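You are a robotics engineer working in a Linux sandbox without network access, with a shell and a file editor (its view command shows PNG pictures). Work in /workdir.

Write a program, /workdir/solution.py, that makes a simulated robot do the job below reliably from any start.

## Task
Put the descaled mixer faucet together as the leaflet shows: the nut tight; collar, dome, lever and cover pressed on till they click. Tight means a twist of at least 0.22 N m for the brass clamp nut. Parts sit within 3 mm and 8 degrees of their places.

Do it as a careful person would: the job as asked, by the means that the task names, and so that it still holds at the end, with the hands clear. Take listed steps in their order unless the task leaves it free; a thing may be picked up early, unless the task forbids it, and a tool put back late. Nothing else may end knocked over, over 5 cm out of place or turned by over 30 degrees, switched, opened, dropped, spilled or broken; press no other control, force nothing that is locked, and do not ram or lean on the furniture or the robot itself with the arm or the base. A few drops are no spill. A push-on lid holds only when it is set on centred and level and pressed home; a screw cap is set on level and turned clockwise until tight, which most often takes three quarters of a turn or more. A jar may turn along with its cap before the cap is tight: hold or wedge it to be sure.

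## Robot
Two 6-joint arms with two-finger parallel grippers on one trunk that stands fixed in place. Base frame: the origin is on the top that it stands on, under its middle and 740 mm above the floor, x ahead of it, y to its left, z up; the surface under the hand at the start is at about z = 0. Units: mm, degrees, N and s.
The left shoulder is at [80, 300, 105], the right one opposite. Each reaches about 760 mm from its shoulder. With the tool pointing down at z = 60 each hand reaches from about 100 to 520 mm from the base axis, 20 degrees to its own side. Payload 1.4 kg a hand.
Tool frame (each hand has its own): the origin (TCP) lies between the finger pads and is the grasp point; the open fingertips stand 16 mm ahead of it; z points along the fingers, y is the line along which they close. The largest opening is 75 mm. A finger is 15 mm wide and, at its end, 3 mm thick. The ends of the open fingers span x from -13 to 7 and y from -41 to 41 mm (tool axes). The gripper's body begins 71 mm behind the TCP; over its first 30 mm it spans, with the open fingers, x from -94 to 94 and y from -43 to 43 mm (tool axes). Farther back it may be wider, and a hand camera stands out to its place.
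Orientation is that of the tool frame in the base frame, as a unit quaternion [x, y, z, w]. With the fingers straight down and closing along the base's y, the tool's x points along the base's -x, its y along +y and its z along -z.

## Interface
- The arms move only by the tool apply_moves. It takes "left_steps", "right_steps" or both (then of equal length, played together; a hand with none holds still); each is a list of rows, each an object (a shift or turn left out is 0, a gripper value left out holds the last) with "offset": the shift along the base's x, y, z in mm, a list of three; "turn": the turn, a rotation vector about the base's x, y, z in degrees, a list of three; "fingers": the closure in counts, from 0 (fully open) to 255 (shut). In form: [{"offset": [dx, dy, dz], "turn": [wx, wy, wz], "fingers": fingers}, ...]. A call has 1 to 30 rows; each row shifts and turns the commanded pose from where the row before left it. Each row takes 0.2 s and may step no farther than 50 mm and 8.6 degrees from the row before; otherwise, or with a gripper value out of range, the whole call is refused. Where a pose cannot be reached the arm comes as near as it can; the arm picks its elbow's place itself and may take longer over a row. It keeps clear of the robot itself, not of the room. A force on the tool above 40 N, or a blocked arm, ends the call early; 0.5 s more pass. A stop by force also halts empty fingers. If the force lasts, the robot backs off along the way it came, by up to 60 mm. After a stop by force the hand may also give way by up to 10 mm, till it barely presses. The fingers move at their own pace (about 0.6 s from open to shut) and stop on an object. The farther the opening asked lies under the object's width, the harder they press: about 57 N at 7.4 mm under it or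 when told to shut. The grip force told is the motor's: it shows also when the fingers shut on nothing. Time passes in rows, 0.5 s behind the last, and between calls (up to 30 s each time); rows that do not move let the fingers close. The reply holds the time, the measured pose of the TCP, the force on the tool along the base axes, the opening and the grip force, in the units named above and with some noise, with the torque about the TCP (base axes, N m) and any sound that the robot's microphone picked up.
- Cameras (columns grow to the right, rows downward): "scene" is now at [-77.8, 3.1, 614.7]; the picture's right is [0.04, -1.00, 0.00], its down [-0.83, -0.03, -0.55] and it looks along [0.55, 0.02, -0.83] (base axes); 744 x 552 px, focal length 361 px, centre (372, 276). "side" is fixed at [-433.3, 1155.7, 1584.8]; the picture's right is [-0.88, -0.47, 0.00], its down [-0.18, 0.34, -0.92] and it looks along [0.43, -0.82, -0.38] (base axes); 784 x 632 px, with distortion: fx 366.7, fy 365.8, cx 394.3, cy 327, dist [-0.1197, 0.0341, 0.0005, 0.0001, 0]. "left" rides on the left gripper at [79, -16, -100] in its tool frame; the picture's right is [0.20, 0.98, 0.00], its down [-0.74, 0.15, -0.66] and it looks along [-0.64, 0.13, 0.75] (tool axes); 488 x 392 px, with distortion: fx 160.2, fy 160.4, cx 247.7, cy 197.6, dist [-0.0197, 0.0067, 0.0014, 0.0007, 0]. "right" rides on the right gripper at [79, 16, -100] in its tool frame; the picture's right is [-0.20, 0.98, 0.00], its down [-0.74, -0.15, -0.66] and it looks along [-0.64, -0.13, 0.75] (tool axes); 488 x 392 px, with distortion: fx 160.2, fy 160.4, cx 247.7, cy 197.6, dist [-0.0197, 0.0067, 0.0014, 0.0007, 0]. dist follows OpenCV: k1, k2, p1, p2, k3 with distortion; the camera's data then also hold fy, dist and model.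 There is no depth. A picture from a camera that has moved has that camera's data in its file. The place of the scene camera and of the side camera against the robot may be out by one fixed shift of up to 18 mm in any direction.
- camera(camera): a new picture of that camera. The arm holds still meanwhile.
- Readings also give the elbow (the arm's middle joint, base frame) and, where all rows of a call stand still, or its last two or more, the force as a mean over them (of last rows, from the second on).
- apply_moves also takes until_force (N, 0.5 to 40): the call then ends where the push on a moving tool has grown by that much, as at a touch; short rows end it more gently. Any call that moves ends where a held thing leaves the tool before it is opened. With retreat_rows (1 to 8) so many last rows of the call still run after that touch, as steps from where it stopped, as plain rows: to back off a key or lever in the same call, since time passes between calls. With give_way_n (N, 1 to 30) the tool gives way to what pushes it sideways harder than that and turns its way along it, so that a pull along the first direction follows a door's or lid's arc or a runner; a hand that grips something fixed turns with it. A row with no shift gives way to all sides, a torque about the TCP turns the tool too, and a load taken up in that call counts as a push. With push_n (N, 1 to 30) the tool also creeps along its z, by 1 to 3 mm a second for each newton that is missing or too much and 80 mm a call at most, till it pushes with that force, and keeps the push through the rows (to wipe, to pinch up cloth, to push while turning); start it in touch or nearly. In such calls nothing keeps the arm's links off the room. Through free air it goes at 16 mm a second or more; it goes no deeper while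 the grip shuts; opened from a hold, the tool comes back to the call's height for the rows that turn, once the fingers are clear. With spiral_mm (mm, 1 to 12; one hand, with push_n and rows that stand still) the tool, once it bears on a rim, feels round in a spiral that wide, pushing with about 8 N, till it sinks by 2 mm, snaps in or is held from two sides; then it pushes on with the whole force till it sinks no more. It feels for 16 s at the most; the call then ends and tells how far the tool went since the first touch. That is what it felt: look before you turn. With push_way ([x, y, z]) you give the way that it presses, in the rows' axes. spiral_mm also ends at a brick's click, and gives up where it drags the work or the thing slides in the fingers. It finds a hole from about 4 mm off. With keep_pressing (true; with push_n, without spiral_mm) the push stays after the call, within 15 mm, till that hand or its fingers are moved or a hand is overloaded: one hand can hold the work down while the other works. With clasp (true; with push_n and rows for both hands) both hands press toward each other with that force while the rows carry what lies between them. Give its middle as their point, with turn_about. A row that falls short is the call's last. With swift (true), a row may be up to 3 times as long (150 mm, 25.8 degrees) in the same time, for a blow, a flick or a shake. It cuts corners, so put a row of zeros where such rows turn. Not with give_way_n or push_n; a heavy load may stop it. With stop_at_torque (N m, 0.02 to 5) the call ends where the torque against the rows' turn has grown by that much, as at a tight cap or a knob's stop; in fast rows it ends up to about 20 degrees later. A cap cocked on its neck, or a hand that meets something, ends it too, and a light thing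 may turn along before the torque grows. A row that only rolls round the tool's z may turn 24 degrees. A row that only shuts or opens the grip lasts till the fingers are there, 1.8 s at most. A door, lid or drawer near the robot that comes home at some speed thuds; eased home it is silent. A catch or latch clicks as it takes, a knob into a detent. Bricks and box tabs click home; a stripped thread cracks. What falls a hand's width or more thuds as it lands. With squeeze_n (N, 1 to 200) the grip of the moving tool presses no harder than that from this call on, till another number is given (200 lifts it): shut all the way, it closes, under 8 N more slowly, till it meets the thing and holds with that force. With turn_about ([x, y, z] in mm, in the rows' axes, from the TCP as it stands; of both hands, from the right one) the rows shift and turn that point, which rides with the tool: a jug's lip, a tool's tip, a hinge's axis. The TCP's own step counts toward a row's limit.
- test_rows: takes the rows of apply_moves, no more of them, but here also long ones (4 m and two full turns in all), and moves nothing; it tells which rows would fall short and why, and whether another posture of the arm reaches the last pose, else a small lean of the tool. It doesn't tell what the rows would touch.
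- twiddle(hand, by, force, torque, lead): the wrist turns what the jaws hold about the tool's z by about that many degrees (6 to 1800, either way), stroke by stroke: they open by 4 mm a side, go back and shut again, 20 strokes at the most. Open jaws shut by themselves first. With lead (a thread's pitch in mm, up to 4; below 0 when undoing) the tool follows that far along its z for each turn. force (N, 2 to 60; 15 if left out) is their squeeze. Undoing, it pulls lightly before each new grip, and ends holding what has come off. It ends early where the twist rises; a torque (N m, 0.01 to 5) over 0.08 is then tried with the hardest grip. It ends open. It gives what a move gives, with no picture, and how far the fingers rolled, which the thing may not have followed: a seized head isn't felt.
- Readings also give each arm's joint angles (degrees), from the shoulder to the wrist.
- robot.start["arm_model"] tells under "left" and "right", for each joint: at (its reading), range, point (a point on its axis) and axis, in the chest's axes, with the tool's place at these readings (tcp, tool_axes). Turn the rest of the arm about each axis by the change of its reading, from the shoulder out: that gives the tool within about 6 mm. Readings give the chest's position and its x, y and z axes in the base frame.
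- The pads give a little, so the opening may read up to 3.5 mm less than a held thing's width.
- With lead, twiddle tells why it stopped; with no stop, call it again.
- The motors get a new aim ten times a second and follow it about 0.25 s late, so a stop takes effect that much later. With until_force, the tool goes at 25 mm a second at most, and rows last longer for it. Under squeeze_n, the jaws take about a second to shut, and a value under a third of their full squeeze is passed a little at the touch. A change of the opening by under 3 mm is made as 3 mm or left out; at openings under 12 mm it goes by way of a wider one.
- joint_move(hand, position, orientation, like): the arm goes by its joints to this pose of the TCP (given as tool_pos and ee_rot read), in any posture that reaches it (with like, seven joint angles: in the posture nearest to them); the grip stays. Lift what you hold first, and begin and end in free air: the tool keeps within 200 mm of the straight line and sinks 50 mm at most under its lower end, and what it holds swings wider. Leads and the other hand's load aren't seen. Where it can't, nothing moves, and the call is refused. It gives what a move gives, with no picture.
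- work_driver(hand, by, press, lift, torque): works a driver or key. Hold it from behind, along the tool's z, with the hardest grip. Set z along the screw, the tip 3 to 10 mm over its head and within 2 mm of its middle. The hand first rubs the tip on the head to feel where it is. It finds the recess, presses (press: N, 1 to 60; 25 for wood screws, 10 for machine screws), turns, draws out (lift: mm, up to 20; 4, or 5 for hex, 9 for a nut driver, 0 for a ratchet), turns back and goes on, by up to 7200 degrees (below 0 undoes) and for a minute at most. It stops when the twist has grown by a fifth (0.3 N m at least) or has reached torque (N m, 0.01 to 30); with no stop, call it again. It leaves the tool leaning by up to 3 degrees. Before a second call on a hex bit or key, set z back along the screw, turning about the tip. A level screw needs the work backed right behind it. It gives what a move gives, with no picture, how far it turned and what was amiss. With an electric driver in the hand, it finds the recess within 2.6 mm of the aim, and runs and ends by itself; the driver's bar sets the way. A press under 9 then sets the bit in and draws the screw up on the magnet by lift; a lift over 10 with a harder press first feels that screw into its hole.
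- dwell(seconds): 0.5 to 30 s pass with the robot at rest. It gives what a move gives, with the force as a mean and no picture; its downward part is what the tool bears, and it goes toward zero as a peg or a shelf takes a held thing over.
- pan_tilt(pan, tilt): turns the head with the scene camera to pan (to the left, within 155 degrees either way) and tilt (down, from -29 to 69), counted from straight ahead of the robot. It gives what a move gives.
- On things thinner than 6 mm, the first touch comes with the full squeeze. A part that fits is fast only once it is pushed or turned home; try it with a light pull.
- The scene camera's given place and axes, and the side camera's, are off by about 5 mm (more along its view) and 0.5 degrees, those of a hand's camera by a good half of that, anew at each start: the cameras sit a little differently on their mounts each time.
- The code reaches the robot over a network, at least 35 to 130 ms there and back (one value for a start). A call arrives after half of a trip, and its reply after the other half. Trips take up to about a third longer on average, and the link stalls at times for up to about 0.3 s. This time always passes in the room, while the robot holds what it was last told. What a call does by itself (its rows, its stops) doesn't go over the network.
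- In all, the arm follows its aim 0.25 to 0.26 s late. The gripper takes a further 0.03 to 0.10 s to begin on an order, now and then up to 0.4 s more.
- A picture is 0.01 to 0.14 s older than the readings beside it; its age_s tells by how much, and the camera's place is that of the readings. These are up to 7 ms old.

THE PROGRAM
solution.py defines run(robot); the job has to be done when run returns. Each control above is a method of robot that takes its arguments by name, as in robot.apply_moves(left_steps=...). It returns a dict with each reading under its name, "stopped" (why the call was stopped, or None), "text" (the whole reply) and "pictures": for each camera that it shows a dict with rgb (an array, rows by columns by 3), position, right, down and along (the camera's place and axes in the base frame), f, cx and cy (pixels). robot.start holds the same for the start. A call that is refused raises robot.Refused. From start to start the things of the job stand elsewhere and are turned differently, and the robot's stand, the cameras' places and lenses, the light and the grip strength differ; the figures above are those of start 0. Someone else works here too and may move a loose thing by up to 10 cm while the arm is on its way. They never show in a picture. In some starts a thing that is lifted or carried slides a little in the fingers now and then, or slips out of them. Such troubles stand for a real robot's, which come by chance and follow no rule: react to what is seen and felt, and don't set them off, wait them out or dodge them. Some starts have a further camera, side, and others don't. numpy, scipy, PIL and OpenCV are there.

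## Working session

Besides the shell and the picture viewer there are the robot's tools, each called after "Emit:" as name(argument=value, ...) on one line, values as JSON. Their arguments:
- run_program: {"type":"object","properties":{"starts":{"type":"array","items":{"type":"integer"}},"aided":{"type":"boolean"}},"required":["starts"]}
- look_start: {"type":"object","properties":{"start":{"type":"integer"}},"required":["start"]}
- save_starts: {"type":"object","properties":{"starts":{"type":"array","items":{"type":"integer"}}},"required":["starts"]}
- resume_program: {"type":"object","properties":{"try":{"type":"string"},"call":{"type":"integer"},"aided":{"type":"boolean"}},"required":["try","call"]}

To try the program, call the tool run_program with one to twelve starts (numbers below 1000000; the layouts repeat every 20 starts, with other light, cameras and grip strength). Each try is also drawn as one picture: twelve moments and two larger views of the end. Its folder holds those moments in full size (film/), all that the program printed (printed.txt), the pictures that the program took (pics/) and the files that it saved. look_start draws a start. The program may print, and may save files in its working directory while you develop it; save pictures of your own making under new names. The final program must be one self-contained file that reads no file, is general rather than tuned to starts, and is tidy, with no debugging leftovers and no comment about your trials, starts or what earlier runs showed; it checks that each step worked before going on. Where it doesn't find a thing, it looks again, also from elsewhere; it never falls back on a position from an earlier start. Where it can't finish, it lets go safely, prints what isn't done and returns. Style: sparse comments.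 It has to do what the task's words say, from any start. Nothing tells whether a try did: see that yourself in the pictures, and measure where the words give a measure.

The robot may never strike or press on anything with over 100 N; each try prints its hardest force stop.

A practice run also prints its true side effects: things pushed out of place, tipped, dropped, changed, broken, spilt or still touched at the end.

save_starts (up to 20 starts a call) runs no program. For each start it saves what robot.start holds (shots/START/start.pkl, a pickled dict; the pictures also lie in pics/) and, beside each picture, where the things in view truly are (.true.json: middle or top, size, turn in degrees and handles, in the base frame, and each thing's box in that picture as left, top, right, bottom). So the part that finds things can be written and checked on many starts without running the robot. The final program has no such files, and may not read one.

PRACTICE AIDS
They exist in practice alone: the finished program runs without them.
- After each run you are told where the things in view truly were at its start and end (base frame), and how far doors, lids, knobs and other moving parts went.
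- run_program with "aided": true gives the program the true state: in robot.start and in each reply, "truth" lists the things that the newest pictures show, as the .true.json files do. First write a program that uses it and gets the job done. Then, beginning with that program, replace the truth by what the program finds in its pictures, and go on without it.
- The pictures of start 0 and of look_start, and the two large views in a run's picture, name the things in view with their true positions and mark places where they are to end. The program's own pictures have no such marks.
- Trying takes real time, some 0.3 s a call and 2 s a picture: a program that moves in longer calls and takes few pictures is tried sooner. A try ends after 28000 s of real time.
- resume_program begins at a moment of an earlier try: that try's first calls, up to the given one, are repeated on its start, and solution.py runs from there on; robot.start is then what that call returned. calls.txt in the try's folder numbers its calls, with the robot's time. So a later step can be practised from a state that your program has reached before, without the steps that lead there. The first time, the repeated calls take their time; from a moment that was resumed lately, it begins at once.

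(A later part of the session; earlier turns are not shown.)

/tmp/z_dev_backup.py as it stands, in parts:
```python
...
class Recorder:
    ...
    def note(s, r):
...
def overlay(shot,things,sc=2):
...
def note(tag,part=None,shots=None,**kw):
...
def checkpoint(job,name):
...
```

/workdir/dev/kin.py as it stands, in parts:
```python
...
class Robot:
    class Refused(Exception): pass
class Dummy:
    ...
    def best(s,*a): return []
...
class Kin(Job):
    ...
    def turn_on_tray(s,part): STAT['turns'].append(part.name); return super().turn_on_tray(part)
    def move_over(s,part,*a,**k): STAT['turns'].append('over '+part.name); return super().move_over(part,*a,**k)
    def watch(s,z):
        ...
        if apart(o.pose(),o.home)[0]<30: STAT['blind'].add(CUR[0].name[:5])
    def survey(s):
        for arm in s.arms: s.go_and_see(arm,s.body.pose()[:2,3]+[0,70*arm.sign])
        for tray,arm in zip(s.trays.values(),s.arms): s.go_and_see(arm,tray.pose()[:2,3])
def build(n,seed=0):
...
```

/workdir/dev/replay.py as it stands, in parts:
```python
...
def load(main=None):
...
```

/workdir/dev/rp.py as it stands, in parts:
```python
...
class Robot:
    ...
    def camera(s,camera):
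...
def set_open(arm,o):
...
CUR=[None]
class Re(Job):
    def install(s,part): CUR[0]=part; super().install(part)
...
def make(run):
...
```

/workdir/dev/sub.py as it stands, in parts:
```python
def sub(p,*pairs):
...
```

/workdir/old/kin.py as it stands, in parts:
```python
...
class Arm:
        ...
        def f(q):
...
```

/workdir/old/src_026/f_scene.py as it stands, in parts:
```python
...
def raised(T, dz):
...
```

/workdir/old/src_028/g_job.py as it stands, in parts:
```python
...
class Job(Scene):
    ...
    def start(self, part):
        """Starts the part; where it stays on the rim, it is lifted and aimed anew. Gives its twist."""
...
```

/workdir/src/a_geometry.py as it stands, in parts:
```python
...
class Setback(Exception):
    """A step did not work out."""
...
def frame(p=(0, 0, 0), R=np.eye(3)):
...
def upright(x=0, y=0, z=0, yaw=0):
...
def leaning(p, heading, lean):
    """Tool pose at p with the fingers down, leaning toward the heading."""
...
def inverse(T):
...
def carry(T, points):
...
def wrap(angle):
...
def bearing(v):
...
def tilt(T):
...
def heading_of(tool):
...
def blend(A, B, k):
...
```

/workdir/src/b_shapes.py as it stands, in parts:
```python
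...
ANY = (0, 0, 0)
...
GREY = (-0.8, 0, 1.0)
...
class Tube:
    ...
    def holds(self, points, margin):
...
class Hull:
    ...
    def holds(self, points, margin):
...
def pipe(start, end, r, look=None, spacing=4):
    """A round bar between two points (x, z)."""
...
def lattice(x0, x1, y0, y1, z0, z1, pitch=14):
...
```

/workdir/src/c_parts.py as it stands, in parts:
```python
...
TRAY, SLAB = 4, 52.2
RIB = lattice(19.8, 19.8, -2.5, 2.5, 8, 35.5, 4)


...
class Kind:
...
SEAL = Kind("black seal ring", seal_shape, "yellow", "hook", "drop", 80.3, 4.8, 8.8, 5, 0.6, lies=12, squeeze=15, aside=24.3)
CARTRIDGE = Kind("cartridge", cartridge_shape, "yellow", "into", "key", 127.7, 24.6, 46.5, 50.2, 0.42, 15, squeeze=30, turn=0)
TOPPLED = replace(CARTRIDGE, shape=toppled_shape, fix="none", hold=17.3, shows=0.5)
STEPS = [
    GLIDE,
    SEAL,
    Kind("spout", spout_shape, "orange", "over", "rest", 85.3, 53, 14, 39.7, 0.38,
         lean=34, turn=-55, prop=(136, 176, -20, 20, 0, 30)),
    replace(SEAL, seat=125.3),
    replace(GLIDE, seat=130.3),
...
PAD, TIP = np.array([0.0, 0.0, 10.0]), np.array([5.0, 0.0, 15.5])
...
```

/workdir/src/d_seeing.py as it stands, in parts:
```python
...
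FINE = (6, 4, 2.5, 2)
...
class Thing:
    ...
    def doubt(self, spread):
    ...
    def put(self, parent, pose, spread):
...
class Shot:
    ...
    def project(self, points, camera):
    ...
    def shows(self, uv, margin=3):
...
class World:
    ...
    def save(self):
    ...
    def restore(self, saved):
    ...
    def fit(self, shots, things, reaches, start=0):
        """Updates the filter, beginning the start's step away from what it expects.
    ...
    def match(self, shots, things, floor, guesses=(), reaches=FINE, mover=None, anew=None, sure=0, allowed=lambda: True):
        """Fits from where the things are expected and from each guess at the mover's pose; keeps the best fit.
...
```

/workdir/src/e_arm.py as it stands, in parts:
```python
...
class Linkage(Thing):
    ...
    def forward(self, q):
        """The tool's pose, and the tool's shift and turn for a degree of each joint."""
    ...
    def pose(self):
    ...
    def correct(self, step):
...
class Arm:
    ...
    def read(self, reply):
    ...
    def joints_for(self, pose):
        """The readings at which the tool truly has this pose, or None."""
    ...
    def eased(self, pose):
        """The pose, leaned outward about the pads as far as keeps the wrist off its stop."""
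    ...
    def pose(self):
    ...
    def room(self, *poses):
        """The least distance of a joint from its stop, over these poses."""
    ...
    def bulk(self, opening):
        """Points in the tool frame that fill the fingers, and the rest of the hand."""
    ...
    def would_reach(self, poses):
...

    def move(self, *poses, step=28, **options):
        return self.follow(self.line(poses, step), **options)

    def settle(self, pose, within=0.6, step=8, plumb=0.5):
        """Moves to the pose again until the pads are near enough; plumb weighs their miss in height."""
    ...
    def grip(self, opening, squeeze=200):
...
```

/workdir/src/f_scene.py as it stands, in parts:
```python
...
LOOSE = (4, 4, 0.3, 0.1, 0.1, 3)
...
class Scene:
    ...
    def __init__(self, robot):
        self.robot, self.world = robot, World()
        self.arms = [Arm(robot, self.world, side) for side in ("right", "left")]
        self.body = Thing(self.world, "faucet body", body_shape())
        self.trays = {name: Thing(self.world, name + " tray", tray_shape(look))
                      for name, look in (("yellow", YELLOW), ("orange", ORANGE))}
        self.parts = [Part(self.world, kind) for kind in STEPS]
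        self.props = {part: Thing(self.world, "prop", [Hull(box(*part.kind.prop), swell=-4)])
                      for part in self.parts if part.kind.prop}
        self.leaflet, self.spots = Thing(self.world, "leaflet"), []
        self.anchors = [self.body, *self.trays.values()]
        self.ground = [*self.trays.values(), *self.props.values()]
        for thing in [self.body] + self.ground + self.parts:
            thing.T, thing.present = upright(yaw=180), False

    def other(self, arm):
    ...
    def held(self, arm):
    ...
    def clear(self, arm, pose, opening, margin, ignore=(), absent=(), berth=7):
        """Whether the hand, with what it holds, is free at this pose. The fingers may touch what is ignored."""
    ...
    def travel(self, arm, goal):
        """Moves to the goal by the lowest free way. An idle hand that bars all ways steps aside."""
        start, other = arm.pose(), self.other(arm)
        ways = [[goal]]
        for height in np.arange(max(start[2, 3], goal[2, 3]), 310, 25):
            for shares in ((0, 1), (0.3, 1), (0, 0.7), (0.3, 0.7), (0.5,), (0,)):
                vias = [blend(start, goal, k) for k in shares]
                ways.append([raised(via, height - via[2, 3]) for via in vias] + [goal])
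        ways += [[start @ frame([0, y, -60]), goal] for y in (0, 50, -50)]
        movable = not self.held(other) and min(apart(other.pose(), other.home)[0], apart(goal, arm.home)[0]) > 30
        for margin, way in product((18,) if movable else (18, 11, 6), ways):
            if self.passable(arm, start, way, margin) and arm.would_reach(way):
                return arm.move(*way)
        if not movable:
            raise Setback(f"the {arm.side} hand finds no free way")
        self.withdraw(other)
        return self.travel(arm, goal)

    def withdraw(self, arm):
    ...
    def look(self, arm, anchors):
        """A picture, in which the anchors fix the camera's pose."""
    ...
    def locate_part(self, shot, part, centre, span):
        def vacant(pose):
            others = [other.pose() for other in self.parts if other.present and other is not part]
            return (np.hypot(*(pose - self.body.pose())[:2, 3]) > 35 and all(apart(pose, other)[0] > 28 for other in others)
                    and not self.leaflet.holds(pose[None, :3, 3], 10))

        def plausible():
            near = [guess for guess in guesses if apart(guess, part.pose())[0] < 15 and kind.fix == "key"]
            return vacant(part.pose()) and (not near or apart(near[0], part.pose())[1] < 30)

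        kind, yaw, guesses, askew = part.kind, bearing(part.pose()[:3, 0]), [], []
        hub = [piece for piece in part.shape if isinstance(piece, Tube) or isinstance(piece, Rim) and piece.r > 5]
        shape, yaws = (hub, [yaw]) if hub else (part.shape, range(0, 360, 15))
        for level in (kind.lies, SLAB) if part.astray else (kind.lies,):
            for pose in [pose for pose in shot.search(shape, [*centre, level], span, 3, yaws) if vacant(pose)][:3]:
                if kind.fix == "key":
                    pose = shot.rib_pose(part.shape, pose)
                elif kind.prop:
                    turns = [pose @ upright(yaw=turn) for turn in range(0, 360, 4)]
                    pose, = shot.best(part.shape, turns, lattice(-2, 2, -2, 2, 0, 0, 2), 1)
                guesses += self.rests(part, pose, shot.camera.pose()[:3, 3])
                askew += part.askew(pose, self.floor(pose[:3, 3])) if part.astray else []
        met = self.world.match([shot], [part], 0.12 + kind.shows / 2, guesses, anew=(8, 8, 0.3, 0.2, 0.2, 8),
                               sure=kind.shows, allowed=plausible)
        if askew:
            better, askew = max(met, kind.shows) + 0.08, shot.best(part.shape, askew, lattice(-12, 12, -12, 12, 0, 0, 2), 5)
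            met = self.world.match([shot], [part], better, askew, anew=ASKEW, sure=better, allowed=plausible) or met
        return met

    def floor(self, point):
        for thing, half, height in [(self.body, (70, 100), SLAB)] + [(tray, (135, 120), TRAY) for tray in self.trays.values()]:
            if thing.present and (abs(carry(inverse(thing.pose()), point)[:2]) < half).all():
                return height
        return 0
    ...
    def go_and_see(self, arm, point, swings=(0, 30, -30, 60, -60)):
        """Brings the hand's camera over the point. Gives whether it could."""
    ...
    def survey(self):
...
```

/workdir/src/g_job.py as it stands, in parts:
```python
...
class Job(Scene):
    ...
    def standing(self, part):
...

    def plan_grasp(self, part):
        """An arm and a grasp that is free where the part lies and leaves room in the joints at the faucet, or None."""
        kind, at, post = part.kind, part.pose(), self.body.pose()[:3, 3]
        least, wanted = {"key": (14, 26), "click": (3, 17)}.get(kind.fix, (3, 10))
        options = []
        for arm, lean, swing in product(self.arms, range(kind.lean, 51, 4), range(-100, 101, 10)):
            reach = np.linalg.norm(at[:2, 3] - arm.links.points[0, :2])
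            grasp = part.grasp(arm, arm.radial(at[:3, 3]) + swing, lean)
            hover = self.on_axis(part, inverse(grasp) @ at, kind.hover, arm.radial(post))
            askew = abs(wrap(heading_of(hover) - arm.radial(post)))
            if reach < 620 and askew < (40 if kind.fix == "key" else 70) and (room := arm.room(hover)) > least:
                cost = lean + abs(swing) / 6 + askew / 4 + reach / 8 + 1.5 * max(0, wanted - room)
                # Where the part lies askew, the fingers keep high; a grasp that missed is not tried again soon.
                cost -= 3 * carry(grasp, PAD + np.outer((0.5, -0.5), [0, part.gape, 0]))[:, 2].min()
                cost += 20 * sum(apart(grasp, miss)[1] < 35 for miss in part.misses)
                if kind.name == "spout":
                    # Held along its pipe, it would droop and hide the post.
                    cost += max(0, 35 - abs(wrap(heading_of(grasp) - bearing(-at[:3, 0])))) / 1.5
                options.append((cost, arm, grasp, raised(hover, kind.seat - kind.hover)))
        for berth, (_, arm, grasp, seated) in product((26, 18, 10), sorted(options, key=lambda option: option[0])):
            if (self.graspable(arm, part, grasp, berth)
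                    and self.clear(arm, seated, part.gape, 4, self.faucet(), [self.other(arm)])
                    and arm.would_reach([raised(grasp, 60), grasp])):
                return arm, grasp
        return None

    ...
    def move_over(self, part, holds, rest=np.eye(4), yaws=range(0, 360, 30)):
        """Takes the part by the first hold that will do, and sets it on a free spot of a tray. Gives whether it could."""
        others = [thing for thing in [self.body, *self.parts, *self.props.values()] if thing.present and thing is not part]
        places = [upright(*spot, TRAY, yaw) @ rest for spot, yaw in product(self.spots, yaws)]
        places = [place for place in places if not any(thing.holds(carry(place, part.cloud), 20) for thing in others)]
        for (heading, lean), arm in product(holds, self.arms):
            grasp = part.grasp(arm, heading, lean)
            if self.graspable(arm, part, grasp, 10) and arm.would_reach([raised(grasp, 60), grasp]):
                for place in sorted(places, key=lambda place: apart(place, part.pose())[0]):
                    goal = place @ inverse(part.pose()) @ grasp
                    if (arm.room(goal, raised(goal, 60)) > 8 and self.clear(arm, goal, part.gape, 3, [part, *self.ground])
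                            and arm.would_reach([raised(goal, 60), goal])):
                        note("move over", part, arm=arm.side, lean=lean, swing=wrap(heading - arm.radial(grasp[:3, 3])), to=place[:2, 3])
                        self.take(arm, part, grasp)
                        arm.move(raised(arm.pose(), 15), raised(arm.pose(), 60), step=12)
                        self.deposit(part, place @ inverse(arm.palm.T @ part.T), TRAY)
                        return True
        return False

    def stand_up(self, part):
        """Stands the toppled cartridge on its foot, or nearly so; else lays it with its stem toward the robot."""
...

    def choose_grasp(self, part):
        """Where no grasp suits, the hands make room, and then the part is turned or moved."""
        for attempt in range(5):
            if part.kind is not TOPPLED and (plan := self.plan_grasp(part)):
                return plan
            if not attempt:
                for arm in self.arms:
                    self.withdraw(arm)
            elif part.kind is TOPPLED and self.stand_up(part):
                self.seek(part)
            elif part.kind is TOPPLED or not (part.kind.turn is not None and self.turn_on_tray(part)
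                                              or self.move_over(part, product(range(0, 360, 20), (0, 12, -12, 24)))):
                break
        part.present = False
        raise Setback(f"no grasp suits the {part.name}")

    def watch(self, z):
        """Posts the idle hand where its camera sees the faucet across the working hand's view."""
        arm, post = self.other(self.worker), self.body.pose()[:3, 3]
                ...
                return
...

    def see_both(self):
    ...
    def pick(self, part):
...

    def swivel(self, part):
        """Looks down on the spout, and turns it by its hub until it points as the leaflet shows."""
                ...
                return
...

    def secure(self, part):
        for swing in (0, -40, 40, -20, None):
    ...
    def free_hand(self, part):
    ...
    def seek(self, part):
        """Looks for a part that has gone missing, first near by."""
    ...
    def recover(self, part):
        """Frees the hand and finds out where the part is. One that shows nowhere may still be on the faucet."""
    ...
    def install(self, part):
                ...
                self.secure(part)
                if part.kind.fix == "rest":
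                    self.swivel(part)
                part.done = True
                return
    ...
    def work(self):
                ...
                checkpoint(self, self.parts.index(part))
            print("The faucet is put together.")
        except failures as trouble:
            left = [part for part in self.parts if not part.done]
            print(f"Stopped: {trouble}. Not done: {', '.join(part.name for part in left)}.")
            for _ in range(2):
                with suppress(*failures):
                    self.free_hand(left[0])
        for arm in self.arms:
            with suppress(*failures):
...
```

View /tmp/a.png

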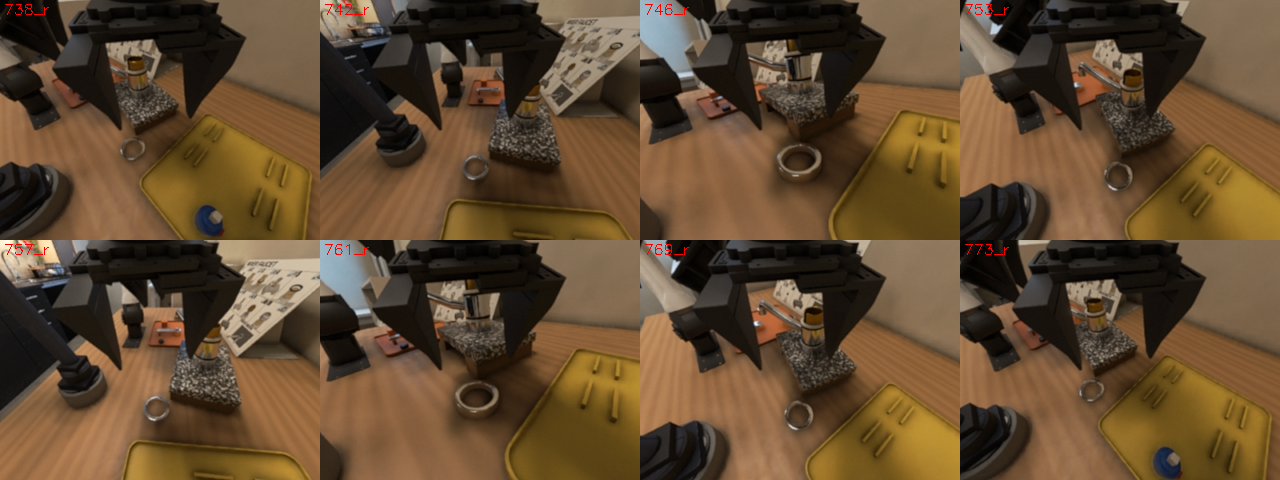

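```bash
cd /workdir; export OMP_NUM_THREADS=1; cat > /tmp/q.py <<'EOF'
import sys; sys.argv=['x','-s','/workdir/old/src_036']; sys.path.insert(0,'/workdir/dev')
from rp import *
job=make('036_start325'); job.survey()
for p in job.parts[:5]: job.install(p)
p=job.parts[5]; CUR[0]=p; job.recover(p); job.pick(p); p.carried=True
set_open(job.worker,0.); checkpoint(job,'x')
for k in range(3):
    try: job.recover(p); job.pick(p); break
    except Setback as e: note('SETBACK '+str(e))
EOF
timeout 550 python /tmp/q.py 2>&1 | tail -n 3; sed -n '/CHECKPOINT x/,$p' runs/re_036_start325/log.txt | cut -c1-190
```

```text
Setback: the spout does not point the right way.
CHECKPOINT x call 570 cpu 90
[579] find | body.67 yell.57 oran.56 coll.44 #67 joints=[-2.9  0.4  0.9  2.1  0.1  0.8]
[583] confirm coll at [ 227.2 -101.5    5.3] t15.6 y160.3 | body.64 oran.70 #68 met=0.74
[583] plan coll at [ 227.2 -101.5    5.3] t15.6 y160.3 arm=right heading=79.5 lean=26.0 post=54.9 room=26.1
[587] approach coll at [186.7 -48.2   0. ] t0.0 y160.3 | body.64 yell.61 #69 met=0.59
[587] SETBACK the collar is not where it was
[587] plan coll at [186.7 -48.2   0. ] t0.0 y160.3 arm=right heading=53.3 lean=26.0 post=54.9 room=25.8
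[594] approach coll at [186.7 -48.2   0. ] t0.0 y160.3 | body.55 yell.63 oran.64 #70 met=0
[594] SETBACK the collar is not where it was
[602] find | body.64 yell.65 oran.59 #71 joints=[-2.9  0.5  0.8  2.2  0.2  0.9]
[606] find | body.64 yell.62 oran.63 coll.52 #72 joints=[-2.9  0.5  0.8  2.1  0.2  0.9]
[610] confirm coll at [186.5 -47.6  -0. ] t0.1 y160.3 | body.63 yell.64 oran.67 #73 met=0.61
[610] plan coll at [186.5 -47.6  -0. ] t0.1 y160.3 arm=right heading=53.3 lean=26.0 post=54.9 room=26.1
[614] approach coll at [186.5 -47.6  -0. ] t0.1 y160.3 | body.57 yell.62 oran.64 #74 met=0
[614] SETBACK the collar is not where it was
```

```bash
cd /workdir; export OMP_NUM_THREADS=1; cat > /tmp/q.py <<'EOF'
import sys; sys.argv=['x','-s','/workdir/old/src_036']; sys.path.insert(0,'/workdir/dev')
from rp import *
ck=pickle.load(open('/workdir/runs/re_036_start325/ck_x.pkl','rb'))
job=make('036_start325'); w=job.world; w.cov=ck['cov']
for t,(p,d) in zip(w.things,ck['things']): vars(t).update(d); t.parent=None if p is None else w.things[p]
for a,d in zip(job.arms,ck['arms']): vars(a).update(d)
for p in job.parts:
    if p.parent is not None: p.shape=p.kind.shape()
r=job.robot; p=job.parts[5]; arm=job.arms[0]; set_open(arm,75.); ims=[]
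for n,at in ((579,None),(583,None),(587,1),(594,1),(614,1)):
    r.k=[int(f.split('/')[-1].split('_')[0]) for f in r.files].index(n); shot=job.look(arm,job.anchors)
    p.put(None,upright(186.6,-48,0,160),LOOSE); p.shape=p.kind.shape(GREY); p.astray=True
    for z in (0,3,-3):
      for shape in (GREY,ANY):
        p.shape=p.kind.shape(shape); S=w.save(); p.put(None,shot.best(p.shape,[upright(186.6,-48,z,160)],lattice(-10,10,-10,10,0,0,1),1)[0],LOOSE); x=w.fit([shot],[p],FINE); print(n,z,shape is GREY,np.round(x,2),p.pose()[:3,3],end=' | ')
        if z==0 and shape is GREY:
            im=overlay(shot,[p],3); u=((np.array([488,392])-shot.project(p.pose()[:3,3],shot.camera.pose()))*3).astype(int); ims.append(np.ascontiguousarray(im[u[1]-170:u[1]+130,u[0]-125:u[0]+125,::-1]))
        w.restore(S)
      print()
cv2.imwrite('/tmp/a.png',np.hstack(ims))
EOF
timeout 550 python /tmp/q.py 2>&1 | tail -n 16
```

```text
579 0 True [  0.1 134.    2.9] [203.1 -57.6   0. ] | 579 0 False [  0.1 134.    1.1] [197.2 -61.3  -0. ] | 
579 3 True [  0.1 134.    2.5] [202.7 -58.2   3. ] | 579 3 False [  0.1 134.    1.5] [196.9 -62.1   3. ] | 
579 -3 True [  0.1 134.    2.9] [203.1 -57.4  -3. ] | 579 -3 False [  0.1 134.    1.1] [197.7 -60.9  -3. ] | 
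583 0 True [  0.1 137.    1.3] [194.7 -61.8  -0. ] | 583 0 False [  0.1 138.    3.4] [198.5 -51.7   0. ] | 
583 3 True [  0.1 137.    2.1] [194.9 -63.2   3. ] | 583 3 False [  0.1 138.    3. ] [201.6 -53.4   3. ] | 
583 -3 True [  0.1 137.    0.6] [194.3 -60.6  -3. ] | 583 -3 False [  0.1 137.    0.7] [194.6 -60.2  -3. ] | 
587 0 True [  0.6 122.    1. ] [186.5 -46.8   0. ] | 587 0 False [  0.5 122.    5.5] [186.7 -45.6  -0. ] | 
587 3 True [  0.6 122.    0.3] [186.4 -48.9   3. ] | 587 3 False [  0.5 122.    3.4] [186.3 -48.4   2.9] | 
587 -3 True [  0.6 123.    4.2] [186.6 -44.6  -2.9] | 587 -3 False [  0.5 122.    4.4] [186.6 -43.5  -3. ] | 
594 0 True [  0.3 136.    2.4] [185.8 -47.3  -0.1] | 594 0 False [  0.5 136.    1.3] [186.9 -47.5  -0. ] | 
594 3 True [  0.3 136.    6.9] [183.3 -49.4   2.9] | 594 3 False [  0.6 136.    6.1] [185.9 -49.    3. ] | 
594 -3 True [  0.3 136.    1.1] [187.7 -45.4  -3. ] | 594 -3 False [  0.5 136.    1.1] [188.3 -45.9  -3. ] | 
614 0 True [  0.3 136.    2.6] [185.8 -46.9  -0.1] | 614 0 False [  0.5 136.    5.9] [188.2 -47.1   0.1] | 
614 3 True [  0.3 136.    6.6] [183.5 -48.7   2.9] | 614 3 False [  0.5 136.    4.8] [186.3 -48.7   3. ] | 
614 -3 True [  0.3 136.    0.7] [187.9 -45.1  -3. ] | 614 -3 False [  0.5 136.    0.6] [189.  -45.7  -3. ] | 
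```

View /tmp/a.png

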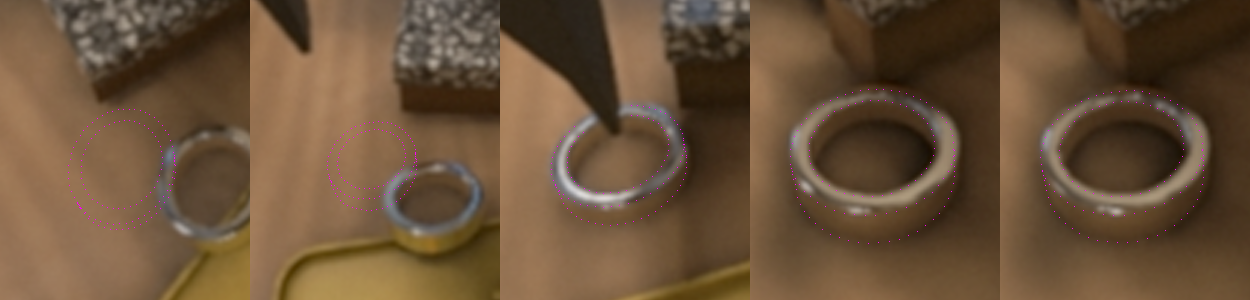

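```bash
cd /workdir; cat runs/032_start{275,279,281,283}/printed.txt | grep Setb | cut -c1-80; grep -B7 -m1 SETBACK runs/re_036_start328/log.txt | cut -c1-150;  grep -B7 -m1 SETBACK runs/re_036_start323/log.txt | cut -c1-150
```

```text
Setback: the cover is not where it was.
Setback: the white glide ring slid in the grip.
Setback: the cover slid in the grip.
Setback: the lever does not go on.
Setback: the grip missed the black seal ring.
Setback: the black seal ring is not where it was.
Setback: the right hand lost what it held.
Setback: the left hand met something.
[108] released WR on [ 0.  -0.  75.1] t0.1 y10.9 | body.73 | body.80 #16 met=0.78 fast=0 lean=34.3
CHECKPOINT 0 call 108 cpu 23
[108] plan BR at [ 413.4 -292.3   12. ] t0.0 y-180.0 arm=right heading=1.3 lean=26.0 post=54.7 room=20.5
[113] approach BR at [ 413.8 -291.8   11.9] t0.0 y-180.0 | yell.71 #17 met=0.89
[117] approach BR at [ 414.1 -291.5   11.9] t0.0 y-180.0 | yell.64 #18 met=0.89
[117] gripped BR at [ 414.1 -291.5   11.9] t0.0 y-180.0 opening=3.8
[134] lifted BR at [ 360.6 -266.9  173.9] t10.5 y-179.7 palm [0 0 0][0 0 0] | #19 met=0 opening=3.8
[134] SETBACK the black seal ring slid in the grip
[211] swivel spou on [ 0.3 -0.5 84.9] t0.1 y-55.8 | body.75 | body.77 #29 met=0.62
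CHECKPOINT 2 call 211 cpu 32
[211] plan BR at [ 440.7 -461.4   12. ] t0.0 y-180.0 arm=right heading=-23.0 lean=26.0 post=33.0 room=25.0
[218] approach BR at [ 440.3 -461.6   11.9] t0.0 y180.0 | yell.71 #30 met=0.92
[223] approach BR at [ 440.2 -461.2   11.9] t0.0 y180.0 | yell.66 #31 met=0.87
[223] gripped BR at [ 440.2 -461.2   11.9] t0.0 y180.0 opening=3.8
[238] lifted BR at [ 406.4 -419.1  175.5] t9.7 y-179.6 palm [0 0 0][0 0 0] | #32 met=0 opening=3.8
[238] SETBACK the black seal ring slid in the grip
```

```bash
cd /workdir; export OMP_NUM_THREADS=1; python - <<'EOF'
import sys; sys.path.insert(0,'dev')
from sub import sub
sub('src/f_scene.py',
 ('''allowed=plausible) or met
        return met
''','''allowed=plausible) or met
        if part.astray and part.present and not met:
            part.shape = kind.shape()
            met = self.world.match([shot], [part], kind.shows)
            part.shape = kind.shape(GREY)
        return met
'''))
sub('src/g_job.py',
 (('''    def swivel(self, part):''','''    def secure(self, part):'''),'''    def pipe_grasp(self, spout):
        for lean, heading, arm in product((28, 36, 20, 44), (180, 0), self.arms[::-1]):
            grasp = spout.pose() @ leaning(PIPE, heading, lean) @ frame(-PAD)
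            if (arm.room(grasp, raised(grasp, 60)) > 8 and self.clear(arm, grasp, 50, 4, [spout], [self.other(arm)])
                    and arm.would_reach([raised(grasp, 60), grasp])):
                return arm, grasp
        raise Setback("no grasp suits the spout's pipe")

    def swivel(self, spout, within):
        """Looks down on the spout, and swings it by its pipe until it points as the leaflet shows."""
        for _ in range(5):
            self.go_and_see(self.worker, carry(spout.pose(), PIPE)[:2])
            shots = self.see_both()
            spout.doubt((0, 0, 0, 0, 0, 6))
            met = self.world.match(shots, [spout], 0.3, [spout.pose() @ upright(yaw=yaw) for yaw in range(-15, 16, 3)])
            miss = wrap(spout.kind.turn - bearing(self.standing(spout)[:3, 0]))
            note("swivel", spout, shots, met=met)
            if met and abs(miss) < within:
                return
            arm, grasp = self.pipe_grasp(spout)
            self.travel(arm, raised(grasp, 60))
            arm.grip(50)
            arm.settle(grasp, 2)
            arm.grip(0, 12)
            arm.move(spout.pose() @ upright(yaw=miss) @ inverse(spout.pose()) @ grasp, step=3, free=False)
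            note("swung", spout, arm=arm.side, opening=arm.opening, miss=miss, force=arm.force)
            spout.correct([0, 0, 0, 0, 0, miss])
            arm.grip(50)
            arm.move(raised(arm.pose(), 60), step=10, free=False)
            arm.grip(75)
        raise Setback("the spout does not point the right way")

'''),
 ('''                if part.kind.fix == "rest":
                    self.swivel(part)
''','''                if part.kind is SPOUT:
                    self.swivel(part, 3)
'''),
 ('''            print("The faucet is put together.")
''','''            self.swivel(self.parts[STEPS.index(SPOUT)], 4)
            print("The faucet is put together.")
'''),
 ('''            print(f"Stopped: {trouble}. Not done: {', '.join(part.name for part in left)}.")
            for _ in range(2):
                with suppress(*failures):
                    self.free_hand(left[0])
''','''            print(f"Stopped: {trouble}. Not done: {', '.join(part.name for part in left) or 'the last check'}.")
            for part in left[:1] * 2:
                with suppress(*failures):
                    self.free_hand(part)
'''),
 ('''if kind.name == "spout":''','''if kind is SPOUT:'''))
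sub('src/c_parts.py',
 ('''    Kind("spout", spout_shape, "orange", "over", "rest", 85.3, 53, 14, 39.7, 0.38,
         lean=34, turn=-55, prop=(136, 176, -20, 20, 0, 30)),
''','''    SPOUT,
'''),
 ('''CARTRIDGE = Kind(''','''SPOUT = Kind("spout", spout_shape, "orange", "over", "rest", 85.3, 53, 14, 39.7, 0.38,
             lean=34, turn=-55, prop=(136, 176, -20, 20, 0, 30))
CARTRIDGE = Kind('''),
 ('''RIB = lattice(19.8, 19.8, -2.5, 2.5, 8, 35.5, 4)
''','''# Points on the cartridge's rib, and one in the spout's pipe.
RIB, PIPE = lattice(19.8, 19.8, -2.5, 2.5, 8, 35.5, 4), np.array([105.0, 0.0, 42.0])
'''))
EOF
cat dev/sub.py; sed -n '/def swivel/,/def secure/p' src/g_job.py | tail -n 5
python - <<'EOF'
s=open('/workdir/dev/kin.py').read()
s=s.replace("    def survey(s):","""    def swivel(s,p,w):
        p.correct([0,0,0,0,0,-9 if w==3 else 7]); super().swivel(p,w)
    def pipe_grasp(s,p):
        a,g=super().pipe_grasp(p); STAT['turns'].append(f"{a.side[0]}{180-tilt(g):.0f}"); return a,g
    def survey(s):""")
open('/workdir/dev/kin.py','w').write(s)
EOF
(timeout 560 python dev/kin.py 0 1 2 3 4 5 6 7 8 9 0:1 1:1 2:1 3:1 4:1 5:1 6:1 7:1 8:1 9:1 & timeout 560 python dev/kin.py 10 11 12 13 14 15 16 17 18 19 10:1 11:1 12:1 13:1 14:1 15:1 16:1 17:1 18:1 19:1; wait) 2>&1 | sort -n | cut -c1-170
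```

```text
def sub(p,*pairs):
    s=open(p).read()
    for a,b in pairs:
        if isinstance(a,tuple):
            i=s.index(a[0]); j=s.index(a[1],i); s=s[:i]+b+s[j:]
        else:
            assert s.count(a)==1,(p,a,s.count(a)); s=s.replace(a,b)
    open(p,'w').write(s)
            arm.move(raised(arm.pose(), 60), step=10, free=False)
            arm.grip(75)
        raise Setback("the spout does not point the right way")

    def secure(self, part):
                                                      ~~~~~^^^^^^^^
      ~^^^^^^
    T=c[-1-k] if c else job.trays['orange'].pose()@upright(85,88)
    n,seed=(list(map(int,a.split(':')))+[0])[:2]; job=build(n,seed); STAT.update(moves=0,elbow=99,turns=[],blind=set()); t0=time.time(); out=io.StringIO()
  File "/workdir/dev/kin.py", line 58, in build
  File "/workdir/dev/kin.py", line 71, in <module>
0 [335.  11.] -25 19s elbow 52 ['l28', 'cartridge', 'l28']  OK
IndexError: list index out of range
Traceback (most recent call last):
1 [387. -27.] 10 16s elbow 47 ['l28', 'cartridge', 'l28']  OK
2 [400. -20.] 12 15s elbow 48 ['l28', 'l28']  OK
3 [ 302. -145.] -5 19s elbow 31 ['l28', 'cartridge', 'l28']  OK
4 [357. -53.] 8 14s elbow 50 ['l28', 'cartridge', 'l28']  OK
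10 [376.  -4.] 5 14s elbow 52 ['l28', 'l28']  OK
10:1 [280.   3.] 9 15s elbow 64 ['l28', 'l28']  OK
11 [347. -35.] 18 15s elbow 49 ['l28', 'cartridge', 'l28']  OK
11:1 [371. -78.] 18 16s elbow 37 ['l28', 'cartridge', 'l28']  OK
12 [354.  -3.] 9 18s elbow 51 ['l28', 'cartridge', 'l28']  OK
12:1 [380.  36.] 15 17s elbow 31 ['l28', 'cartridge', 'l28']  OK
13 [377.  14.] -21 14s elbow 45 ['l28', 'cartridge', 'l28']  OK
13:1 [403. -22.] -28 13s elbow 42 ['l36', 'cartridge', 'l28']  OK
14 [348.  -3.] -17 14s elbow 53 ['l28', 'cartridge', 'l28']  OK
14:1 [282.   3.] -9 19s elbow 66 ['l28', 'cartridge', 'l28']  OK
15 [368. -43.] 19 14s elbow 42 ['l28', 'l28']  OK
15:1 [457. -43.] 11 18s elbow 34 ['l28', 'l28']  OK
16 [356.  11.] 9 13s elbow 46 ['l28', 'cartridge', 'l28']  OK
16:1 [259.  16.] 11 15s elbow 59 ['l28', 'cartridge', 'l28']  OK
17 [361. -31.] 6 16s elbow 51 ['l28', 'cartridge', 'l28']  OK
17:1 [300. -26.] 2 16s elbow 62 ['l28', 'cartridge', 'l28']  OK
18 [378.   5.] -13 13s elbow 51 ['l28', 'cartridge', 'l28']  OK
18:1 [467.  42.] -17 105s elbow 18 ['l44', 'cartridge', 'over dome', 'over dome', 'over dome', 'over dome', 'over dome', 'over dome', 'over dome', 'over dome', 'over dome
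19 [ 320. -138.] 5 18s elbow 34 ['l28', 'cartridge', 'l28']  OK
19:1 [ 393. -146.] 6 21s elbow 34 ['l28', 'cartridge', 'l28']  OK
```

```bash
cd /workdir; export OMP_NUM_THREADS=1; python - <<'EOF'
import sys; sys.path.insert(0,'dev')
from sub import sub
sub('src/g_job.py',
 ('''        places = [upright(*spot, TRAY, yaw) @ rest for spot, yaw in product(self.spots, yaws)]
''','''        spots = [spot for spot in self.spots if part.kind is TOPPLED or np.hypot(*spot - part.pose()[:2, 3]) > 50]
        places = [upright(*spot, TRAY, yaw) @ rest for spot, yaw in product(spots, yaws)]
'''))
sub('dev/kin.py',("T=c[-1-k] if c else job.trays['orange'].pose()@upright(85,88)","T=c[-1-k] if len(c)>k else job.trays['orange'].pose()@upright(85,88) if p.name=='cover' else job.trays['yellow'].pose()@upright(0,70 if p.kind.aside==0 else -70)"))
EOF
(timeout 570 python dev/kin.py 18:1 5 6 7 8 9 0:1 1:1 2:1 3:1 4:1 5:1 6:1 7:1 8:1 9:1 0:2 1:2 2:2 3:2 4:2 5:2 6:2 7:2 & timeout 570 python dev/kin.py 8:2 9:2 10:2 11:2 12:2 13:2 14:2 15:2 16:2 17:2 18:2 19:2 0:3 1:3 2:3 9:3 10:3 13:3 15:3 17:3 18:3 19:3; wait) > /tmp/kin.txt 2>&1; grep -c OK /tmp/kin.txt; grep -vE "(\['l28', ('cartridge', )?'l28'\]  OK)" /tmp/kin.txt | cut -c1-250
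```

```text
20
18:1 [467.  42.] -17 113s elbow 18 ['l44', 'cartridge', 'over dome', 'over dome', 'over dome', 'over dome', 'over dome', 'over dome', 'over dome', 'over dome', 'over dome', 'over dome', 'over dome', 'over dome', 'over dome', 'over dome']  ['Setback: 
9:2 [301.  32.] -20 263s elbow 55 ['l28', 'cartridge', 'over cover', 'over cover', 'over cover', 'over cover', 'over cover', 'over cover', 'over cover', 'over cover', 'over cover', 'over cover', 'over cover', 'over cover', 'over cover', 'over cover']
3:1 [272. -96.] -1 240s elbow 54 ['l28', 'cartridge', 'over cover', 'over cover', 'over cover', 'over cover', 'over cover', 'over cover', 'over cover', 'over cover', 'over cover', 'over cover', 'over cover', 'over cover', 'over cover', 'over cover'] 
```

```bash
cd /workdir; export OMP_NUM_THREADS=1; python - <<'EOF'
import sys; sys.path.insert(0,'dev')
from sub import sub
sub('src/f_scene.py',('''        self.props = {part''','''        self.spout = self.parts[STEPS.index(SPOUT)]
        self.props = {part'''))
sub('src/g_job.py',
 (('''    def choose_grasp(self, part):''','''    def watch(self, z):'''),'''    def make_room(self, part):
        """Changes what keeps every grasp from suiting the part. Gives whether it could."""
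        if part.kind is TOPPLED:
            return self.stand_up(part)
        beside = carry(inverse(self.spout.pose()), part.pose()[:3, 3]) - PIPE
        if self.spout.done and np.hypot(*beside[:2]) < 110:
            self.swivel(bearing(self.standing(self.spout)[:3, 0]) - np.copysign(35, beside[1]), 10)
            return True
        return (part.kind.turn is not None and self.turn_on_tray(part)
                or self.move_over(part, product(range(0, 360, 20), (0, 12, -12, 24))))

    def choose_grasp(self, part):
        for attempt in range(5):
            if part.kind is not TOPPLED and (plan := self.plan_grasp(part)):
                return plan
            if not attempt:
                for arm in self.arms:
                    self.withdraw(arm)
            elif not self.make_room(part):
                break
            elif part.kind is TOPPLED:
                self.seek(part)
        part.present = False
        raise Setback(f"no grasp suits the {part.name}")

'''),
 (('''    def pipe_grasp(self, spout):''','''    def secure(self, part):'''),'''    def plan_swing(self, angle):
        """An arm and the arc on which it turns the spout by its pipe."""
        at = self.spout.pose()
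        for lean, heading, arm in product((28, 36, 20, 44), (180, 0), self.arms[::-1]):
            arc = [at @ upright(yaw=turn) @ leaning(PIPE, heading, lean) @ frame(-PAD) for turn in np.linspace(0, angle, 5)]
            way = [raised(arc[0], 60), *arc, raised(arc[-1], 60)]
            if arm.room(*way) > 4 and self.clear(arm, arc[0], 50, 4, [self.spout], [self.other(arm)]) and arm.would_reach(way):
                return arm, arc
        raise Setback("no grasp suits the spout's pipe")

    def swivel(self, turn, within):
        """Looks down on the spout, and swings it until it points this way from the faucet's front."""
        spout = self.spout
        for _ in range(5):
            self.go_and_see(self.arms[1], carry(spout.pose(), PIPE)[:2])
            shots = self.see_both()
            spout.doubt((0, 0, 0, 0, 0, 6))
            met = self.world.match(shots, [spout], 0.3, [spout.pose() @ upright(yaw=yaw) for yaw in range(-15, 16, 3)])
            miss = wrap(turn - bearing(self.standing(spout)[:3, 0]))
            note("swivel", spout, shots, met=met)
            if met and abs(miss) < within:
                return
            arm, arc = self.plan_swing(miss)
            self.travel(arm, raised(arc[0], 60))
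            arm.grip(50)
            arm.settle(arc[0], 2)
            arm.grip(0, 12)
            arm.move(*arc[1:], step=4, free=False)
            note("swung", spout, arm=arm.side, opening=arm.opening, miss=miss, force=arm.force)
            spout.correct([0, 0, 0, 0, 0, miss])
            arm.grip(50)
            arm.move(raised(arm.pose(), 60), step=10, free=False)
            arm.grip(75)
        raise Setback("the spout does not point the right way")

'''),
 ('''                    self.swivel(part, 3)
''','''                    self.swivel(SPOUT.turn, 3)
'''),
 ('''self.swivel(self.parts[STEPS.index(SPOUT)], 4)''','''self.swivel(SPOUT.turn, 4)'''))
sub('dev/kin.py',(("    def swivel(s,p,w):","    def survey(s):"),"""    def swivel(s,t,w):
        s.spout.correct([0,0,0,0,0,-9 if w==3 else 5]); super().swivel(t,w)
    def plan_swing(s,x):
        a,g=super().plan_swing(x); STAT['turns'].append(f"{a.side[0]}{180-tilt(g[0]):.0f}"+(f"/{x:.0f}" if abs(x)>12 else '')); return a,g
    def recover(s,part):
        STAT['n']=STAT.get('n',0)+1
        if STAT['n']>1: raise Robot.Refused('again')
        super().recover(part)
"""),("STAT.update(moves=0,","STAT.update(n=0,moves=0,"))
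EOF
(timeout 570 python dev/kin.py 18:1 3:1 4:1 5:1 6:1 7:1 8:1 9:1 0:2 1:2 2:2 3:2 4:2 5:2 6:2 7:2 3:3 4:3 5:3 6:3 7:3 8:3 11:3 12:3 14:3 16:3 & timeout 570 python dev/kin.py 9:2 10:2 11:2 12:2 13:2 14:2 15:2 16:2 17:2 18:2 19:2 0:3 1:3 2:3 9:3 10:3 13:3 15:3 17:3 18:3 19:3 0:4 9:4 13:4 18:4 5:4; wait) > /tmp/kin.txt 2>&1; grep -c OK /tmp/kin.txt; grep -vE "(\['l28', ('cartridge', )?'l28'\]  OK)" /tmp/kin.txt | cut -c1-250
```

```text
48
18:1 [467.  42.] -17 22s elbow 18 ['l36', 'cartridge', 'l28/30', 'l36/-40']  OK
9:2 [301.  32.] -20 33s elbow 55 ['l28', 'cartridge', 'l28/30', 'l36/-40']  OK
3:1 [272. -96.] -1 31s elbow 46 ['l28', 'cartridge', 'l28/30', 'l36/-40']  OK
5:1 [379.  70.] -20 21s elbow 23 ['l28', 'cartridge']  ['Setback: the left hand finds no free way.', 'Stopped: again. Not done: dome, lever, cover.']
7:1 [208. -55.] -14 17s elbow 63 ['l28', 'cartridge', 'l28'] {'white', 'black', 'nut', 'cartr', 'colla'} OK
9:1 [301.  38.] -30 36s elbow 52 ['l28', 'cartridge']  ['Setback: the left hand finds no free way.', 'Stopped: again. Not done: lever, cover.']
0:2 [290.  34.] -24 30s elbow 57 ['l28', 'cartridge', 'l28/30', 'l36/-40']  OK
0:3 [270.  18.] -33 29s elbow 59 ['l28', 'cartridge', 'l28/30', 'l36/-40']  OK
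3:2 [ 280. -194.] 2 23s elbow 34 ['l28', 'cartridge', 'l28'] {'spout'} OK
7:2 [229. -46.] -6 16s elbow 62 ['l28', 'cartridge', 'l28'] {'spout'} OK
3:3 [ 256. -171.] 1 12s elbow 36 ['l28']  ['Setback: the right hand finds no free way.', 'Stopped: again. Not done: black seal ring, white glide ring,']
0:4 [295.  45.] -15 31s elbow 51 ['l28', 'cartridge', 'l28/30', 'l36/-40']  OK
8:3 [216.  38.] 21 21s elbow 68 ['l28', 'cartridge', 'lever', 'l28'] {'nut', 'white', 'cartr', 'black'} OK
5:4 [253.  82.] -20 35s elbow 47 ['l28', 'cartridge']  ['Setback: the left hand finds no free way.', 'Stopped: again. Not done: cover.']
```

```bash
cd /workdir; export OMP_NUM_THREADS=1; cat > /tmp/q.py <<'EOF'
import sys; A=sys.argv[1:]; sys.argv=['x']; sys.path.insert(0,'/workdir/dev')
from kin import *
def travel(s,arm,goal):
    try: return Job.travel(s,arm,goal)
    except Setback:
        st=[f.name for f in traceback.extract_stack()][3:-1]
        if 'watch' in st or 'go_and_see' in st: raise
        print(a,CUR[0].name,st[-3:],arm.side,'from',arm.pose()[:3,3].round(),round(heading_of(arm.pose())),round(180-tilt(arm.pose())),'to',goal[:3,3].round(),round(heading_of(goal)),round(180-tilt(goal)),'other',s.other(arm).pose()[:3,3].round(),'held',len(s.held(arm)),len(s.held(s.other(arm))))
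        for k in np.linspace(0,1,7):
            pose=arm.eased(blend(arm.pose(),goal,k)); f,h=(carry(pose,x) for x in arm.bulk(arm.opening)); q=arm.joints_for(pose)
            print('   ',round(k,2),q if q is None else q.round(),round(arm.room(pose),1),s.clear(arm,pose,arm.opening,0),[t.name[:6]+('/f' if t.holds(f,4) else '') for t in s.world.things if t.present and t.shape and t not in(arm.tool,arm.camera,*s.held(arm)) and (t.holds(f,4) or t.holds(h,7))])
        raise SystemExit
Kin.travel=travel
for a in A:
    n,seed=map(int,a.split(':')); job=build(n,seed); STAT.update(n=0,moves=0,elbow=99,turns=[],blind=set())
    try: job.work()
    except SystemExit: pass
EOF
(python /tmp/q.py 5:1 9:1 > /tmp/o1 & python /tmp/q.py 3:3 5:4 > /tmp/o2; wait) 2>&1 | tail -n 5; cat /tmp/o1 /tmp/o2 | cut -c1-200
```

```text
5:1 dome ['mount', 'travel', 'travel'] left from [349. 265.  82.] -68 46 to [373.  74. 229.] -36 46 other [ 290. -320.  210.] held 1 0
    0.0 [-10.  -4. 123.  50.  45. -74.] 38.5 True []
    0.17 [ -3. -10. 123.  43.  49. -57.] 44.8 False ['spout/f']
    0.33 [  5. -13. 122.  39.  56. -42.] 49.1 False ['spout/f']
    0.5 [ 14. -14. 118.  37.  64. -29.] 50.9 False []
    0.67 [ 22. -13. 112.  37.  72. -18.] 50.6 True []
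    0.83 [ 29. -10. 105.  40.  81.  -8.] 48.2 True []
    1.0 [36. -5. 95. 44. 90. -0.] 44.0 True []
9:1 lever ['take', 'travel', 'travel'] left from [298.  41. 210.] -47 26 to [336. 257.  84.] -19 30 other [ 290. -320.  210.] held 0 0
    0.0 [47.  6. 80. 68. 90.  0.] 19.9 True []
    0.17 [42. -1. 92. 62. 90. -0.] 25.9 False ['cartri/f', 'nut/f', 'dome/f']
    0.33 [ 37.  -6. 102.  57.  90.  -1.] 31.3 True ['dome/f']
    0.5 [ 30. -10. 111.  52.  89.  -3.] 36.3 True ['spout/f']
    0.67 [ 23. -13. 118.  47.  88.  -5.] 41.2 False ['spout/f']
    0.83 [ 15. -15. 124.  42.  86.  -8.] 46.2 False ['spout/f']
    1.0 [  7. -15. 129.  36.  84. -11.] 45.8 True ['spout/f']
3:3 black seal ring ['take', 'travel', 'travel'] right from [ 131. -254.  204.] 34 52 to [ 308. -373.   90.] -11 26 other [290. 320. 210.] held 0 0
    0.0 [ 37. -72. 123.  77.  93.   2.] 11.2 True []
    0.17 [-140. -100.  184.   48.  -81.  -24.] -82.7 True []
    0.33 [-26. -56. 130.  73.  60. -34.] 14.8 True []
    0.5 [-20. -49. 133.  63.  69. -24.] 25.2 True []
    0.67 [-18. -40. 133.  54.  76. -17.] 33.6 True []
    0.83 [-17. -29. 132.  48.  82. -11.] 40.4 True []
    1.0 [-17. -17. 128.  43.  87.  -6.] 45.0 True []
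5:4 cover ['mount', 'travel', 'travel'] left from [172. 241.  80.] -7 46 to [248.  88. 246.] -48 46 other [ 290. -320.  210.] held 1 0
    0.0 [ 64. -66. 151.  66. 127.  47.] 22.0 True []
    0.17 [ 59. -60. 146.  58. 121.  35.] 27.8 True ['spout/f']
    0.33 [ 56. -54. 139.  54. 114.  26.] 34.2 False ['spout/f']
    0.5 [ 53. -47. 132.  51. 108.  18.] 36.8 True []
    0.67 [ 51. -40. 124.  50. 102.  12.] 37.5 True []
    0.83 [ 50. -32. 115.  51.  96.   6.] 36.7 True ['lever/f']
    1.0 [ 48. -25. 105.  54.  90.   0.] 34.4 True []
```

```bash
cd /workdir; export OMP_NUM_THREADS=1; python - <<'EOF'
import sys; sys.path.insert(0,'dev')
from sub import sub
sub('src/e_arm.py',('''    def move(self, *poses''','''    def sweep(self, pose):
        """Poses on the way that turns all joints evenly."""
        q = self.joints_for(pose)
        path = [] if q is None else np.linspace(self.links.q, q, 7)[1:] + self.links.T
        return [self.links.parent.pose() @ self.links.forward(q)[0] @ self.tool.T for q in path]

    def move(self, *poses'''))
sub('src/f_scene.py',
 ('''        ways += [[start @ frame([0, y, -60]), goal] for y in (0, 50, -50)]
''','''        ways += [[start @ frame([0, y, -60]), goal] for y in (0, 50, -50)]
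        ways.append(arm.sweep(raised(goal, max(0, start[2, 3] - goal[2, 3]))) + [goal])
'''),
 ('''(18, 11, 6), ways)''','''(18, 11, 6, 2), ways)'''))
sub('src/g_job.py',
 ('''    def plan_grasp(self, part):''','''    def plan_grasp(self, part, berths):'''),
 ('''product((26, 18, 10), sorted(options''','''product(berths, sorted(options'''),
 (('''        beside = carry(inverse(self.spout''','''        return (part.kind.turn is not None and'''),'''        if side := self.overhung(part):
            self.swivel(bearing(self.standing(self.spout)[:3, 0]) - 35 * side, 10)
            return True
'''),
 ('''    def make_room(self, part):''','''    def overhung(self, part):
        """The side of the mounted spout on which the part lies close by, or 0."""
        beside = carry(inverse(self.spout.pose()), part.pose()[:3, 3]) - PIPE
        return np.copysign(1, beside[1]) * (self.spout.done and np.hypot(*beside[:2]) < 120)

    def make_room(self, part):'''),
 ('''            if part.kind is not TOPPLED and (plan := self.plan_grasp(part)):
''','''            berths = (26, 18) if attempt < 3 and self.overhung(part) else (26, 18, 10)
            if part.kind is not TOPPLED and (plan := self.plan_grasp(part, berths)):
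'''))
EOF
(timeout 570 python dev/kin.py 5:1 9:1 0 1 2 3 4 5 6 7 8 9 18:1 3:1 0:2 0:3 0:4 & timeout 570 python dev/kin.py 3:3 5:4 10 11 12 13 14 15 16 17 18 19 9:2 8:3 7:1 3:2; wait) > /tmp/kin.txt 2>&1; grep -c OK /tmp/kin.txt; grep -vE "(\['l28', ('cartridge', )?'l28'\]  OK)" /tmp/kin.txt | cut -c1-250
```

```text
31
5:1 [379.  70.] -20 21s elbow 23 ['l28', 'cartridge', 'l28/30', 'l36/-40']  OK
5:4 [253.  82.] -20 36s elbow 47 ['l28', 'cartridge']  ["Setback: no grasp suits the spout's pipe.", 'Stopped: again. Not done: cover.']
9:1 [301.  38.] -30 50s elbow 52 ['l28', 'cartridge', 'l28/30', 'l36/-45']  ["Setback: no grasp suits the spout's pipe.", 'The faucet is put together.']
9:2 [301.  32.] -20 27s elbow 55 ['l28', 'cartridge', 'l28/30', 'l36/-40']  OK
18:1 [467.  42.] -17 19s elbow 18 ['l36', 'cartridge', 'l28/30', 'l36/-40']  OK
8:3 [216.  38.] 21 20s elbow 68 ['l28', 'cartridge', 'lever', 'l28'] {'white', 'cartr', 'nut', 'black'} OK
7:1 [208. -55.] -14 17s elbow 63 ['l28', 'cartridge', 'l28'] {'colla', 'nut', 'black', 'white', 'cartr'} OK
3:1 [272. -96.] -1 28s elbow 46 ['l28', 'cartridge', 'l28/30', 'l36/-40']  OK
3:2 [ 280. -194.] 2 24s elbow 34 ['l28', 'cartridge', 'l28'] {'spout'} OK
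0:2 [290.  34.] -24 28s elbow 57 ['l28', 'cartridge', 'l28/30', 'l36/-40']  OK
0:3 [270.  18.] -33 28s elbow 59 ['l28', 'cartridge', 'l28/30', 'l36/-40']  OK
0:4 [295.  45.] -15 26s elbow 51 ['l28', 'cartridge', 'l28/30', 'l36/-40']  OK
```

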